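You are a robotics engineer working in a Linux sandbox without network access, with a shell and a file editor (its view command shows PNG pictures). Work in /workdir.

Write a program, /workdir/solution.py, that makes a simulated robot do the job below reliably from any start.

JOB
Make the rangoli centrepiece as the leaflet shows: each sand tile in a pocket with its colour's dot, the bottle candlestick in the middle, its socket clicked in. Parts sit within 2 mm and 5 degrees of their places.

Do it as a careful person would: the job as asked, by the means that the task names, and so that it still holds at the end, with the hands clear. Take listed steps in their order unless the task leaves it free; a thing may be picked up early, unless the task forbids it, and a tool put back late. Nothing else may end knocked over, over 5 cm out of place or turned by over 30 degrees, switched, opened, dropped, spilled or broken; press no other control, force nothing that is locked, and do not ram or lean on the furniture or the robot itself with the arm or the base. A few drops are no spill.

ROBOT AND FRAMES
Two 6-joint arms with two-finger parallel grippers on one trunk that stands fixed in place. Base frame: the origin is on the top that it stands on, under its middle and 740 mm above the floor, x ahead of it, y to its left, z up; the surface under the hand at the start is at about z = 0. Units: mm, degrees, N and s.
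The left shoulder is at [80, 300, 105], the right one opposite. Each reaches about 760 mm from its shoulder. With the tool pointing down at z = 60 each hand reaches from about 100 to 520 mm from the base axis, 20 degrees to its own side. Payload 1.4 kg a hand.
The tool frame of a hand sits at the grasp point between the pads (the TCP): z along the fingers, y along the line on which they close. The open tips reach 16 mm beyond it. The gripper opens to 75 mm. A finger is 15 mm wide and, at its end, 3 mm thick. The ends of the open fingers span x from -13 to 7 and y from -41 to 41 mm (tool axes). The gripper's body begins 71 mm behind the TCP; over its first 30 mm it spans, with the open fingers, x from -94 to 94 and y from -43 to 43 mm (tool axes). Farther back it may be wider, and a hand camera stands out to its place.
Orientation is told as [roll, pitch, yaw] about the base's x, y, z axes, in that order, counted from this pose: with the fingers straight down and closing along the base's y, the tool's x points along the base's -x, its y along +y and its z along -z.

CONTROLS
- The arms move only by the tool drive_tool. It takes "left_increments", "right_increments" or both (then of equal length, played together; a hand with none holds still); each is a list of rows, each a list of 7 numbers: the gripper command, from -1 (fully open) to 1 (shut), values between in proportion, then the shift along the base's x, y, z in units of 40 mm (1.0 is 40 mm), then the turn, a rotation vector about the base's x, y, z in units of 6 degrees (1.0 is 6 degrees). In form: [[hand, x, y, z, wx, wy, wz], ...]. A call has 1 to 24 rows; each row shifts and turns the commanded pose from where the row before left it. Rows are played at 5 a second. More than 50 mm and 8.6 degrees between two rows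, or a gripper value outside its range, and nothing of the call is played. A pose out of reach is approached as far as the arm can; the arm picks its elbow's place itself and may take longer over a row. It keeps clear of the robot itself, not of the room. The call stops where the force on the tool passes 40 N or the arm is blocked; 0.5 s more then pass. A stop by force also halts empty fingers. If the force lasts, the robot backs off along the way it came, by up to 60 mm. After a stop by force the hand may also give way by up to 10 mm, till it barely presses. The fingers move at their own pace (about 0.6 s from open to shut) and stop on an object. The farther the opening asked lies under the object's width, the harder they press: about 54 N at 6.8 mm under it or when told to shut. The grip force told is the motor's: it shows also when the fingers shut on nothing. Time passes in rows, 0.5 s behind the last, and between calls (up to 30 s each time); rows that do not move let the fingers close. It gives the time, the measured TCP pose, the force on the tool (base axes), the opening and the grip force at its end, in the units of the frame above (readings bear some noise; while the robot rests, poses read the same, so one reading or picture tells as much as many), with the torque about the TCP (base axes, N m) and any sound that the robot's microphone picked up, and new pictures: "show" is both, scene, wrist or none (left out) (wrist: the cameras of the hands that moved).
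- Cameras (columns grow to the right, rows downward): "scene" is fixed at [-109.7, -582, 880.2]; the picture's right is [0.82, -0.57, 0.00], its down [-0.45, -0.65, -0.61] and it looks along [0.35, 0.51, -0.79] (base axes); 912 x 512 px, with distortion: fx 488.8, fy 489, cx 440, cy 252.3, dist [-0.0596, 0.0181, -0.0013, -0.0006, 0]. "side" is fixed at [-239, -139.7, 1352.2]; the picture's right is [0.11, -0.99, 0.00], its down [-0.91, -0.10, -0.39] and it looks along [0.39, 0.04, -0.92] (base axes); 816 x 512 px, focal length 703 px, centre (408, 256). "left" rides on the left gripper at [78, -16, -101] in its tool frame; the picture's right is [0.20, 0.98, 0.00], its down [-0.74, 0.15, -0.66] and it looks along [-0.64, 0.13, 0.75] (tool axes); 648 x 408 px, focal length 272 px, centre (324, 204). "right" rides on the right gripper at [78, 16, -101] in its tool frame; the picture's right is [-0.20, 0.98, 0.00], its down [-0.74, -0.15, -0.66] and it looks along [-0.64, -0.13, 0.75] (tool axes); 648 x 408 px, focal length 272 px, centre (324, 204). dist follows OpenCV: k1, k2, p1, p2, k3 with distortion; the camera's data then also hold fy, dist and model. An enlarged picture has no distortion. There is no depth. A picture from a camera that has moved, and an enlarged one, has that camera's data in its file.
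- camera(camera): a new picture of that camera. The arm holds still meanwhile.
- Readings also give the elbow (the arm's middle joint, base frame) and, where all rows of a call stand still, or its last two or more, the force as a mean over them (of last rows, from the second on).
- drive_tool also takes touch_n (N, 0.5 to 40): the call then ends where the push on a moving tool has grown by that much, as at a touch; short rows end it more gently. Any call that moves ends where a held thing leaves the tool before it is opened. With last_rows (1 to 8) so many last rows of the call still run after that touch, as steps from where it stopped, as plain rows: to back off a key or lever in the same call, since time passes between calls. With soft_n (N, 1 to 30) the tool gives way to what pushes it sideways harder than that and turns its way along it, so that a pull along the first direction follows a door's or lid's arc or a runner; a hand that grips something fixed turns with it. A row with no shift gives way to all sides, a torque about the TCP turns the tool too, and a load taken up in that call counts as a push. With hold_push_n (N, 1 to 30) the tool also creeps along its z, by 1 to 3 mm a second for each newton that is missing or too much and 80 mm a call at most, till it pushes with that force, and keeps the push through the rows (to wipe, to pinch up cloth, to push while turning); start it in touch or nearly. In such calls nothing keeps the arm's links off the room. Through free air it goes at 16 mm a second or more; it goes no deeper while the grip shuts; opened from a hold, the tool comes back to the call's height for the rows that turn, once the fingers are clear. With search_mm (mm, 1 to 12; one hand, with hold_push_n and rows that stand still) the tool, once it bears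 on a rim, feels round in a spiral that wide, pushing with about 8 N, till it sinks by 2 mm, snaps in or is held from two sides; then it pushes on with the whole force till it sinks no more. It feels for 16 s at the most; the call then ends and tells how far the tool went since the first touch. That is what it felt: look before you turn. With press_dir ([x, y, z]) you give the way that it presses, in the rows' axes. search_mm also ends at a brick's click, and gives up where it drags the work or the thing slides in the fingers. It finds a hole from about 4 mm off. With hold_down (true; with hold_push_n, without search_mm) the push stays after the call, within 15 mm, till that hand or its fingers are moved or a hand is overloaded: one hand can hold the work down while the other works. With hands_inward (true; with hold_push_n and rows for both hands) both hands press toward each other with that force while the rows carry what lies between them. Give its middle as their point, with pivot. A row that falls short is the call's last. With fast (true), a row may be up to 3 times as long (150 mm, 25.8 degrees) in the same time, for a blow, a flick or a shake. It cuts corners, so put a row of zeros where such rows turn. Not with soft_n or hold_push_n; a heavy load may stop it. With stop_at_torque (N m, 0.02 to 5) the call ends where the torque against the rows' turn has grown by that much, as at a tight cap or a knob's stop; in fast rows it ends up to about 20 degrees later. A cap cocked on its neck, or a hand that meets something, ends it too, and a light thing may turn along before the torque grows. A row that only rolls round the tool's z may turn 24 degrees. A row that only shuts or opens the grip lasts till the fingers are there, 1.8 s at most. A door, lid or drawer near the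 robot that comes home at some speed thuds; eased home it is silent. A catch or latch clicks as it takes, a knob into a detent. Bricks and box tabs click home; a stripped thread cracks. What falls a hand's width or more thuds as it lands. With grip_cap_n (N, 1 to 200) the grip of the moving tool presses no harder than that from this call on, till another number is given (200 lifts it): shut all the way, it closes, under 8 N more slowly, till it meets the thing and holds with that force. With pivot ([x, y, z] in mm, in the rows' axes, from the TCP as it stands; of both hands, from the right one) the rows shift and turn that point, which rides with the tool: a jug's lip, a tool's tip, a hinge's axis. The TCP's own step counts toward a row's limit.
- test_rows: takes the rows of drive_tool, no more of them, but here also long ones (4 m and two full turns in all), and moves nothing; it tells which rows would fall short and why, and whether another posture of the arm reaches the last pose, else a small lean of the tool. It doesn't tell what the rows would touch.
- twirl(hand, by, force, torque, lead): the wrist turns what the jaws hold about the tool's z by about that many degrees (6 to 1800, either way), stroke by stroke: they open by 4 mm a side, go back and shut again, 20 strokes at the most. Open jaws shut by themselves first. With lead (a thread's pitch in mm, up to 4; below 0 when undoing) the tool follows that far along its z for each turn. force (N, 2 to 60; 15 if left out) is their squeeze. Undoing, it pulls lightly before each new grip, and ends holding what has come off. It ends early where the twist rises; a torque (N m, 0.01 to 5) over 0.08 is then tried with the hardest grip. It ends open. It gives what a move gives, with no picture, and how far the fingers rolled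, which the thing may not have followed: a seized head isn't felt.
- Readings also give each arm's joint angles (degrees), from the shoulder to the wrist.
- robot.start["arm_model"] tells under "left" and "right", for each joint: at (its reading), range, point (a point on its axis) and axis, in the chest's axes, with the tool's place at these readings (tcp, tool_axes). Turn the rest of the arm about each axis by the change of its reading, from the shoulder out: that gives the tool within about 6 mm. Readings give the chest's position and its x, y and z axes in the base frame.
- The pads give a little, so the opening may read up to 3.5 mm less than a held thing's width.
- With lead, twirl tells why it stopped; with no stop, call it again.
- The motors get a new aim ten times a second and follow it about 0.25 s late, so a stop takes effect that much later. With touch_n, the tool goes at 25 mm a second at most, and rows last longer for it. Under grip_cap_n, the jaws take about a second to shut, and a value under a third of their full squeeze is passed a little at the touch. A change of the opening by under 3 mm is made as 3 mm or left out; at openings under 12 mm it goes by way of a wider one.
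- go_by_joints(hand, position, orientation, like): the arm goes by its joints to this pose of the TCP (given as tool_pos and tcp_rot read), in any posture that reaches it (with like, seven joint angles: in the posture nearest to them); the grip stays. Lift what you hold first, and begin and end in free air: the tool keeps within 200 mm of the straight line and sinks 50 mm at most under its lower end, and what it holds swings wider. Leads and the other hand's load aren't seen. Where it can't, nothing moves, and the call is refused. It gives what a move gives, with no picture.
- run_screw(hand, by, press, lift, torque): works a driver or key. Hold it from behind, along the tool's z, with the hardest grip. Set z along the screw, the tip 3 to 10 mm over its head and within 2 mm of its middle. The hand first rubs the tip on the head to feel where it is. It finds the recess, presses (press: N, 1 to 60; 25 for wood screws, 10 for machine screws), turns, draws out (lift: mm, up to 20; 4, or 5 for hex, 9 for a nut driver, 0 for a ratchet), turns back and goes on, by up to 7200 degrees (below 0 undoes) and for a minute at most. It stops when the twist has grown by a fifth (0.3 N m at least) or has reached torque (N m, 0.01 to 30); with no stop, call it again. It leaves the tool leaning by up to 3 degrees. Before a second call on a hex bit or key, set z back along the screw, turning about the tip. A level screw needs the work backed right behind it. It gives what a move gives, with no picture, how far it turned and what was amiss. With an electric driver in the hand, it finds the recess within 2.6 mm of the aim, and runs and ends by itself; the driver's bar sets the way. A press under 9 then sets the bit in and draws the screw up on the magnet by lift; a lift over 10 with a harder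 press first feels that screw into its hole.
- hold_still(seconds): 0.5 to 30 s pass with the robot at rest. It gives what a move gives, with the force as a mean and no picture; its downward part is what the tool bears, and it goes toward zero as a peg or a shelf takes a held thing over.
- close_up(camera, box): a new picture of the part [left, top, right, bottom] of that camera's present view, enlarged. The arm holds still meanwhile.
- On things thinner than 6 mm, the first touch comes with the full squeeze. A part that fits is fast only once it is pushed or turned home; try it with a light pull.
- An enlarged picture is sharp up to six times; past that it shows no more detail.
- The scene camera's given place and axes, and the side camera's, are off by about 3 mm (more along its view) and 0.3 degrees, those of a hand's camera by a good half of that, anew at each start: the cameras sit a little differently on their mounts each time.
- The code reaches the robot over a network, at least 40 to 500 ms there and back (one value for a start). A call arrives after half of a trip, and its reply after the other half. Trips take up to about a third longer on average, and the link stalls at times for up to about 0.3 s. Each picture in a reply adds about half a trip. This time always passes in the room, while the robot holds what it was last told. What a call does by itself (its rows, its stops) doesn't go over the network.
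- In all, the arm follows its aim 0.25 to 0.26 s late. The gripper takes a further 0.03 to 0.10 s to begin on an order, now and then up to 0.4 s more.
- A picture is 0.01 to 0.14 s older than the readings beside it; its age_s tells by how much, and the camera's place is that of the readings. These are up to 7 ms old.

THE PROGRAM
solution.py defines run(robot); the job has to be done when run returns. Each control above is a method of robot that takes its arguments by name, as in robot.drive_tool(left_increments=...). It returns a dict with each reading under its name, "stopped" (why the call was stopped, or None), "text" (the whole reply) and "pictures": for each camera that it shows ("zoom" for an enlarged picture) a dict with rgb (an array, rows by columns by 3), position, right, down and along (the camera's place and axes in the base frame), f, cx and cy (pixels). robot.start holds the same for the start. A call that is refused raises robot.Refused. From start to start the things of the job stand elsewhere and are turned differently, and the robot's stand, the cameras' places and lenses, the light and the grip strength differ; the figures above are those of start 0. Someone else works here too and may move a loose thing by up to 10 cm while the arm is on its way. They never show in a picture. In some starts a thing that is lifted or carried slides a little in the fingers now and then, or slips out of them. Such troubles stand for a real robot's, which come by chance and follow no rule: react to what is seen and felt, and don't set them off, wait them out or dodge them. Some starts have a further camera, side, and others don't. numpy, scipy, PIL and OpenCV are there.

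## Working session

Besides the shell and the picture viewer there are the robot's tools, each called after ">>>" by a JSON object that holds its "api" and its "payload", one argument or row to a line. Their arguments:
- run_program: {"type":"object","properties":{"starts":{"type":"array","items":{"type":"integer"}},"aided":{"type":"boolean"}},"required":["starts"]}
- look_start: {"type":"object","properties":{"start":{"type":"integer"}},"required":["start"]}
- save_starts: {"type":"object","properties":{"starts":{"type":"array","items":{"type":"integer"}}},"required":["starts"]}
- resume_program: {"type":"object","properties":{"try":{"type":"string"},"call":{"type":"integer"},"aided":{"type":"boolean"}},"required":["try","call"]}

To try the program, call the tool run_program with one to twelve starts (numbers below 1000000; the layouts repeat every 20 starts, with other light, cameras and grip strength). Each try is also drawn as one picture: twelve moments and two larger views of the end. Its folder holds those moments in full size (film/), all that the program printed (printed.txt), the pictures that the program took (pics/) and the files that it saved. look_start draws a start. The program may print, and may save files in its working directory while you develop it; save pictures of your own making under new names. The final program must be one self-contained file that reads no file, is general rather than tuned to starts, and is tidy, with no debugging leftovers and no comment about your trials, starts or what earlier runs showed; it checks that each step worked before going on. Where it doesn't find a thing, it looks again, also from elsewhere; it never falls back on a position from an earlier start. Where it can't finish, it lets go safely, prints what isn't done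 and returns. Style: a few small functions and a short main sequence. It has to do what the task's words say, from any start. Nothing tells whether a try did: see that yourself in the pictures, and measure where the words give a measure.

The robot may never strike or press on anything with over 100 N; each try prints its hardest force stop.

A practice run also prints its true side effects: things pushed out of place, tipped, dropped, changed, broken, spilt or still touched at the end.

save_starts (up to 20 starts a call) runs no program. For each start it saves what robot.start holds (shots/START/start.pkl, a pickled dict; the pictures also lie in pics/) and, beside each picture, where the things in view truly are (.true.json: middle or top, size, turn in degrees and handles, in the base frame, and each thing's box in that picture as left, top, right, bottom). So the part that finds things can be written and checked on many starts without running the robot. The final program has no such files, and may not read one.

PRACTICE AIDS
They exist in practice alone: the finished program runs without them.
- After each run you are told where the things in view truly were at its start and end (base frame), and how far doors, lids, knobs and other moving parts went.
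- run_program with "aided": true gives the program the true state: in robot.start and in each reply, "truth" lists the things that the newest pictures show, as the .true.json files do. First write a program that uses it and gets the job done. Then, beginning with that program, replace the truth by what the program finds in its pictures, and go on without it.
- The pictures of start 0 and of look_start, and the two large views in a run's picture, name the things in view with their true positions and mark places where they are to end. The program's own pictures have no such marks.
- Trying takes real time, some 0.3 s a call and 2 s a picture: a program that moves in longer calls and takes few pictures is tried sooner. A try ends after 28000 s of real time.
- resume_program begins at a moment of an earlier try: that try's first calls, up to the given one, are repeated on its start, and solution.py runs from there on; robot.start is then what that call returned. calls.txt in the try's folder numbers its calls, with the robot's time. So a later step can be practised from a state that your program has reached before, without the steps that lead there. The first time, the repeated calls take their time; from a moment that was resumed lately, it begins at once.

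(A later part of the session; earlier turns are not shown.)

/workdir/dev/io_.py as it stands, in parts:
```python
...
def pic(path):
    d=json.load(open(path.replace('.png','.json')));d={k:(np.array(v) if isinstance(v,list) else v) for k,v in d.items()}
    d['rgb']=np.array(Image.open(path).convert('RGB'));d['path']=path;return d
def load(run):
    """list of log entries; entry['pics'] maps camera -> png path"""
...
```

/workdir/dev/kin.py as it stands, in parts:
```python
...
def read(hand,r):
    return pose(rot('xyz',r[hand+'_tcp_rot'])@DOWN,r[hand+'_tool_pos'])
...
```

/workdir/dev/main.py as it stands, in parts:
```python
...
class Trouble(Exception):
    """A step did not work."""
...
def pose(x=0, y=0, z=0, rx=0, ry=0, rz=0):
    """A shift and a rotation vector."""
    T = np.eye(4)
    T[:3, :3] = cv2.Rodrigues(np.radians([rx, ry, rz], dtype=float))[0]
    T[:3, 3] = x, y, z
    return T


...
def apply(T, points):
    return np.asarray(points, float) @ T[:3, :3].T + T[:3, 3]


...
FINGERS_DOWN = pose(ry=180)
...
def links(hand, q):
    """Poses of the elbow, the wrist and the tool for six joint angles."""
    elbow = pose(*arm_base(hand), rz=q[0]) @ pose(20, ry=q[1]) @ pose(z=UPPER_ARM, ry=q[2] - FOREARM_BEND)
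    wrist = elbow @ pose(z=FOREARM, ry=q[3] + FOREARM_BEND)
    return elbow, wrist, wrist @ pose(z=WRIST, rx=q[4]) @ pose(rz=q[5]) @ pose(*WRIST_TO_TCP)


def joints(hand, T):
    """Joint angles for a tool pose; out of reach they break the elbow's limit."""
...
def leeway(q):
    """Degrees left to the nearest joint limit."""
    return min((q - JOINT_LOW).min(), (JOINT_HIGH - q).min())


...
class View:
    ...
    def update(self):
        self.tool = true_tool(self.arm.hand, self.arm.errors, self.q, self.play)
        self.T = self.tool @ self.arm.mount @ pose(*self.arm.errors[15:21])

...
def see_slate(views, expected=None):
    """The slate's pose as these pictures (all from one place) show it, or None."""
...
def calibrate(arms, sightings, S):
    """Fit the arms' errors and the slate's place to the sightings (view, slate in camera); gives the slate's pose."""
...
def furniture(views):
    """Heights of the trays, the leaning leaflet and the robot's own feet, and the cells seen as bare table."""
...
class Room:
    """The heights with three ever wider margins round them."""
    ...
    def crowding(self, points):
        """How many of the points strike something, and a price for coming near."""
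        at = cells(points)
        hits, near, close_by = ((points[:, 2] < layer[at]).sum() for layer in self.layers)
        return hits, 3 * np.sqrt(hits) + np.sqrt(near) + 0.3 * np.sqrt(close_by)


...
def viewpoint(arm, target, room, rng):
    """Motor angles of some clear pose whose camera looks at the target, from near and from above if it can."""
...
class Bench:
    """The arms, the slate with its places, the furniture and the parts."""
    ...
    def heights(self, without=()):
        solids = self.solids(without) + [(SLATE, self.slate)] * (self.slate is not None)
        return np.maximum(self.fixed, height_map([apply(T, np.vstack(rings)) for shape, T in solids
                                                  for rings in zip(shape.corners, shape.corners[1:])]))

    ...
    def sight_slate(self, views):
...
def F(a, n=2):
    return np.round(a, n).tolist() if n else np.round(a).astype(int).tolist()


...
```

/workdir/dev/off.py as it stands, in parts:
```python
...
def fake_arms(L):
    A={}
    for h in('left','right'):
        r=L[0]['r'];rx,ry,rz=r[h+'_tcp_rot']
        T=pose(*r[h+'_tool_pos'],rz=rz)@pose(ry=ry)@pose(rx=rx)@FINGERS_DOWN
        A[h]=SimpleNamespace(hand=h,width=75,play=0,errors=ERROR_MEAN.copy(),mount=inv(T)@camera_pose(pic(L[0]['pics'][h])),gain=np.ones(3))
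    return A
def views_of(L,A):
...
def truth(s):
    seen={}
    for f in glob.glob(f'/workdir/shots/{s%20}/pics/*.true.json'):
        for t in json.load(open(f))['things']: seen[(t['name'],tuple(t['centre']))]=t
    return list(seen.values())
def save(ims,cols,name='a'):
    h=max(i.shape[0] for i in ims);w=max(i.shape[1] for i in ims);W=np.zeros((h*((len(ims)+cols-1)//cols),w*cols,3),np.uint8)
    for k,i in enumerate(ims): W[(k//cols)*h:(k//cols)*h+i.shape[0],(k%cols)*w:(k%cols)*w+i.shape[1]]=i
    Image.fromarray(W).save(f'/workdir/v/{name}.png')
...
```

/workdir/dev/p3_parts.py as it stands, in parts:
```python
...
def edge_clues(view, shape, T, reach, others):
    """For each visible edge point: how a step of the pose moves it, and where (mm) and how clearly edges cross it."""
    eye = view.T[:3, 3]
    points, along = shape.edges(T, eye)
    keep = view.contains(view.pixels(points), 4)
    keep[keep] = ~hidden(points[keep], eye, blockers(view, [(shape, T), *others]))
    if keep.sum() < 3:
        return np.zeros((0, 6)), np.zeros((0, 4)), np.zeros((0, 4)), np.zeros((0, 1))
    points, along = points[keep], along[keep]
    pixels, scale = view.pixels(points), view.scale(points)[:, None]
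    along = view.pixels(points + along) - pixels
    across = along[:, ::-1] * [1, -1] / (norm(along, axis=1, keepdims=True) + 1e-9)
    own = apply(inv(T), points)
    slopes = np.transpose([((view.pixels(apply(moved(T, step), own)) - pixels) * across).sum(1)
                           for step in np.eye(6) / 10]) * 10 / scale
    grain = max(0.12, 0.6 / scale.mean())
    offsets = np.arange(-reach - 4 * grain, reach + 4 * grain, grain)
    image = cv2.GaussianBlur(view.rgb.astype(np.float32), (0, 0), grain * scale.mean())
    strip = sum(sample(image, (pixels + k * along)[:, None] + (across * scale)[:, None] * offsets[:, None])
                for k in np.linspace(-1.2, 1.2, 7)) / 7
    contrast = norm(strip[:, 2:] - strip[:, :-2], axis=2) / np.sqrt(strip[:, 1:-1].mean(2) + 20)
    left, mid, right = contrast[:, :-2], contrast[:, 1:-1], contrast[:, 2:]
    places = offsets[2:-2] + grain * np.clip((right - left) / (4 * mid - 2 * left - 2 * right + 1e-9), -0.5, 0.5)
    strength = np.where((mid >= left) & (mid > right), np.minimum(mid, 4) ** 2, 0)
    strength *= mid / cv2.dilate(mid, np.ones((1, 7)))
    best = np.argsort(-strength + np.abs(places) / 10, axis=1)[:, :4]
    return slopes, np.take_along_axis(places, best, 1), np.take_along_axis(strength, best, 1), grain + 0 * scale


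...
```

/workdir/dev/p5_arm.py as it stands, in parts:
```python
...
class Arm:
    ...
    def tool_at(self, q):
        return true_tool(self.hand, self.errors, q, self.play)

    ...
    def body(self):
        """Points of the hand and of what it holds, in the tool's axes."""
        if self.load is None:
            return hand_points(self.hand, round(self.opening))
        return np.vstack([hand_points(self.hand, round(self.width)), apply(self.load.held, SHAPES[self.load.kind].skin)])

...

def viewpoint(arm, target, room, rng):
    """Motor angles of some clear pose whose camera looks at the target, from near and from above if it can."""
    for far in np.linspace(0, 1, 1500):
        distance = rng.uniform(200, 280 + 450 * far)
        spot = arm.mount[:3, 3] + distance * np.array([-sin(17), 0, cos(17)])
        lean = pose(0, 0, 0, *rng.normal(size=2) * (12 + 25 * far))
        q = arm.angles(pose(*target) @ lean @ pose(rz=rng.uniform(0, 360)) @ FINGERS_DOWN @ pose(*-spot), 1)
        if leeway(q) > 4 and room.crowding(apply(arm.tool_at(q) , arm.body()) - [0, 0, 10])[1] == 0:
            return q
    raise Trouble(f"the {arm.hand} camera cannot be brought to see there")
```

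View /workdir/v/a.png

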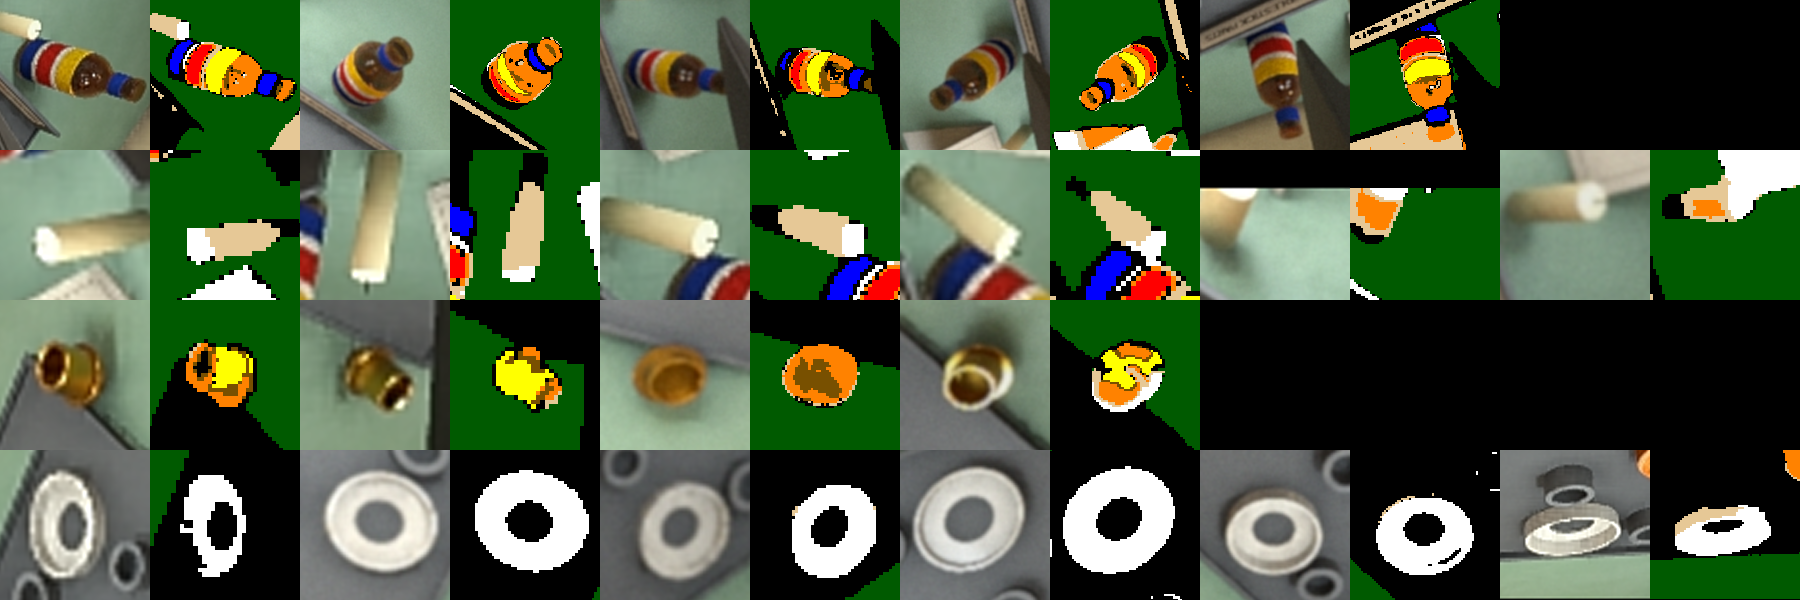

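```bash
cd /workdir/dev; for s in 7 8 12 17; do tail -12 ../runs/009_start$s/printed.txt | grep -E "line|cal" | cut -c1-150 | tail -5; tail -1 ../runs/009_start$s/calls.txt | cut -c1-100; done; cat > t8.py <<'E'
from off import *
import pickle,time
for s in (7,8,12,17):
    L=load(f'009_start{s}');st=dict(L[0]['r']);st['pictures']={k:pic(v) for k,v in L[0]['pics'].items()}
    b=Bench(SimpleNamespace(start=st));V=views_of(L,fake_arms(L))
    sg=b.sight_slate(list(V.values()));print(s,len(V),len(sg),F(b.slate[:3,3],0),truth(s)[0]['centre'])
    room=Room(b.heights())
    for arm in b.arms:
        ok=0;t=time.time()
        for k in range(5):
            try: viewpoint(arm,b.slate[:3,3],room,b.rng);ok+=1
            except Trouble: pass
        print(arm.hand,ok,time.time()-t)
E
python t8.py
```

```text
  File "solution.py", line 9, in run
  File "/workdir/dev/main.py", line 859, in explore
  File "/workdir/dev/main.py", line 837, in look_at
  File "/workdir/dev/main.py", line 744, in viewpoint
54 112.6 s close_up
  File "solution.py", line 9, in run
  File "/workdir/dev/main.py", line 859, in explore
  File "/workdir/dev/main.py", line 837, in look_at
  File "/workdir/dev/main.py", line 744, in viewpoint
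53 94.0 s close_up
  File "solution.py", line 9, in run
  File "/workdir/dev/main.py", line 859, in explore
  File "/workdir/dev/main.py", line 837, in look_at
  File "/workdir/dev/main.py", line 744, in viewpoint
60 123.6 s close_up
  File "solution.py", line 9, in run
  File "/workdir/dev/main.py", line 859, in explore
  File "/workdir/dev/main.py", line 837, in look_at
  File "/workdir/dev/main.py", line 744, in viewpoint
43 82.4 s camera
7 24 13 [311, -234, 20] [322.0, -228.0, 10.0]
left 5 0.26351308822631836
right 2 1.0015075206756592
8 24 16 [263, -206, 20] [275.0, -218.0, 10.0]
left 5 0.20184850692749023
right 0 1.3339321613311768
12 26 14 [246, -118, 20] [275.0, -105.0, 10.0]
left 5 0.29104137420654297
right 2 1.2324492931365967
17 20 10 [214, 97, 20] [231.0, 91.0, 10.0]
left 1 1.1615095138549805
right 5 0.2776615619659424
```

```bash
cd /workdir/dev; python - <<'E'
import re
def sub(f,a,b):
    s=open(f).read();assert s.count(a)==1,(f,a,s.count(a));open(f,'w').write(s.replace(a,b))
sub('p3_parts.py','mid / cv2.dilate(mid, np.ones((1, 7)))','mid / (cv2.dilate(mid, np.ones((1, 7))) + 1e-9)')
s=open('p5_arm.py').read();i=s.index('def viewpoint')
open('p5_arm.py','w').write(s[:i]+'''def viewpoint(arm, target, room, rng):
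    """Motor angles of some clear pose whose camera looks at the target, from near and from above if it can."""
    for far in np.linspace(0, 1, 8000) ** 0.7:
        sight = pose(*target, *rng.normal(size=2) * (10 + 30 * far)) @ pose(rz=rng.uniform(0, 360)) @ FINGERS_DOWN
        aside = pose(rx=-rng.uniform(12, 25), ry=rng.normal() * 12)
        q = joints(arm.hand, sight @ pose(z=-rng.uniform(190, 260 + 500 * far)) @ aside @ inv(arm.mount))
        if leeway(q) > 4 and room.crowding(apply(arm.tool_at(q), arm.body()) - [0, 0, 10])[1] == 0:
            return q
    raise Trouble(f"the {arm.hand} camera cannot be brought to see there")
''')
E
cat > t8.py <<'E'
from off import *
import pickle,time
for s in (7,8,12,17):
    L=load(f'009_start{s}');st=dict(L[0]['r']);st['pictures']={k:pic(v) for k,v in L[0]['pics'].items()}
    b=Bench(SimpleNamespace(start=st));b.slate=pose(*truth(s)[0]['centre'][:2],20)
    room=Room(b.heights())
    for arm in b.arms:
        out=[];t=time.time()
        for k in range(4):
            q=viewpoint(arm,b.slate[:3,3],room,b.rng);C=links(arm.hand,q)[2]@arm.mount;p=apply(inv(C),b.slate[:3,3])
            out.append((F(p[:2]/p[2]*272+[324,204],0),round(norm(p)),round(C[2,3])))
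        print(arm.hand,out,round(time.time()-t,1))
E
python t8.py
cat > mk.py <<'E'
from off import *
import pickle
D={}
for r in ('009_start0','009_start4','009_start7','009_start8','009_start12','009_start17','007_start1','007_start2','007_start13'):
    L=load(r);A=fake_arms(L);V={n:v for n,v in views_of(L,A).items() if n<=88};S=None;sg=[]
    for n,v in V.items():
        s=see_slate([v],S)
        if s is not None:
            S=s if S is None else S;sg.append((v,inv(v.T)@s))
    S=calibrate(list(A.values()),sg,S)
    for v in V.values(): v.update()
    print(r,len(V),len(sg),F(S[:3,3],0))
    D[r]=(A,V,S)
pickle.dump(D,open('surv2.pkl','wb'))
E
python mk.py
```

```text
left [([307, 126], 357, 367), ([433, 73], 404, 383), ([243, 125], 347, 331), ([402, 107], 403, 331)] 0.5
right [([239, 97], 322, 337), ([255, 82], 315, 300), ([403, 76], 314, 308), ([349, 113], 347, 362)] 0.4
left [([410, 143], 371, 387), ([414, 138], 356, 343), ([243, 125], 374, 347), ([334, 129], 364, 364)] 0.5
right [([428, 125], 336, 355), ([407, 96], 329, 342), ([493, 84], 313, 310), ([422, 90], 324, 338)] 0.4
left [([307, 126], 357, 367), ([270, 108], 363, 372), ([372, 101], 329, 342), ([243, 125], 338, 326)] 0.4
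right [([242, 84], 382, 381), ([407, 96], 346, 359), ([493, 84], 313, 310), ([250, 91], 318, 332)] 0.5
left [([427, 75], 318, 320), ([482, 110], 335, 328), ([251, 84], 317, 331), ([293, 124], 324, 339)] 0.5
right [([267, 77], 353, 352), ([337, 92], 347, 319), ([280, 127], 340, 350), ([322, 101], 343, 318)] 0.4
009_start0 37 28 [237, -96, 20]
009_start4 38 28 [267, -98, 20]
009_start7 24 12 [334, -219, 20]
009_start8 24 16 [269, -222, 20]
009_start12 26 14 [269, -107, 20]
009_start17 20 10 [234, 88, 20]
007_start1 12 5 [243, -109, 20]
007_start2 12 4 [372, -52, 20]
007_start13 12 5 [297, -70, 20]
```

```bash
cd /workdir/dev; cat > ed.py <<'E'
def sub(f,a,b):
    s=open(f).read();assert s.count(a)==1,(f,a,s.count(a));open(f,'w').write(s.replace(a,b))
def cut(f,a,b,new):
    """replace from a up to (not including) b"""
    s=open(f).read();i=s.index(a);j=s.index(b,i+1) if b else len(s);open(f,'w').write(s[:i]+new+s[j:])
E
cat > t9.py <<'E'
from off import *
import pickle
D=pickle.load(open('surv2.pkl','rb'))
# colour statistics per part face colour, at fitted poses
P={'009_start4':{'bottle':(497,-381,0),'candle':(502,-289,0),'socket':(196,-431,0),'dish':(335,-429,6)}}
ims=[]
for r,(A,V,S) in D.items():
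    s=int(r.split('start')[1]);t=truth(s);off=S[:2,3]-t[0]['centre'][:2]
    print(r,[(x['name'][:8],F(np.array(x['centre'][:2])+off,0),x['centre'][2]) for x in t if 'tile' not in x['name']][1:])
    H,g=furniture(list(V.values()))
    ims.append(np.dstack([np.clip(H*5,0,255),g*80,0*g]).astype(np.uint8)[::-1,::-1][::1,100:700][30:400])
save(ims,3)
E
python t9.py
```

```text
009_start0 [('striped ', [340, -362], 81.0), ('orange n', [467, -424], 6.0), ('drip dis', [220, -480], 12.0)]
009_start4 [('striped ', [496, -383], 75.0), ('orange n', [369, -336], 12.0), ('drip dis', [333, -433], 12.0)]
009_start7 [('striped ', [528, -500], 75.0), ('orange n', [245, -477], 12.0), ('drip dis', [262, -577], 12.0)]
009_start8 [('striped ', [373, -505], 81.0), ('orange n', [256, -462], 12.0), ('drip dis', [297, -591], 12.0)]
009_start12 [('striped ', [298, -338], 81.0), ('orange n', [429, -314], 6.0), ('drip dis', [216, -461], 12.0)]
009_start17 [('striped ', [314, -137], 81.0), ('orange n', [473, -195], 6.0), ('drip dis', [200, -258], 12.0)]
007_start1 [('striped ', [496, -393], 75.0), ('orange n', [265, -360], 12.0), ('drip dis', [229, -467], 12.0)]
007_start2 [('striped ', [428, -286], 81.0), ('orange n', [327, -272], 12.0), ('drip dis', [307, -396], 12.0)]
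007_start13 [('striped ', [382, -272], 81.0), ('orange n', [316, -251], 12.0), ('drip dis', [238, -302], 12.0)]
```

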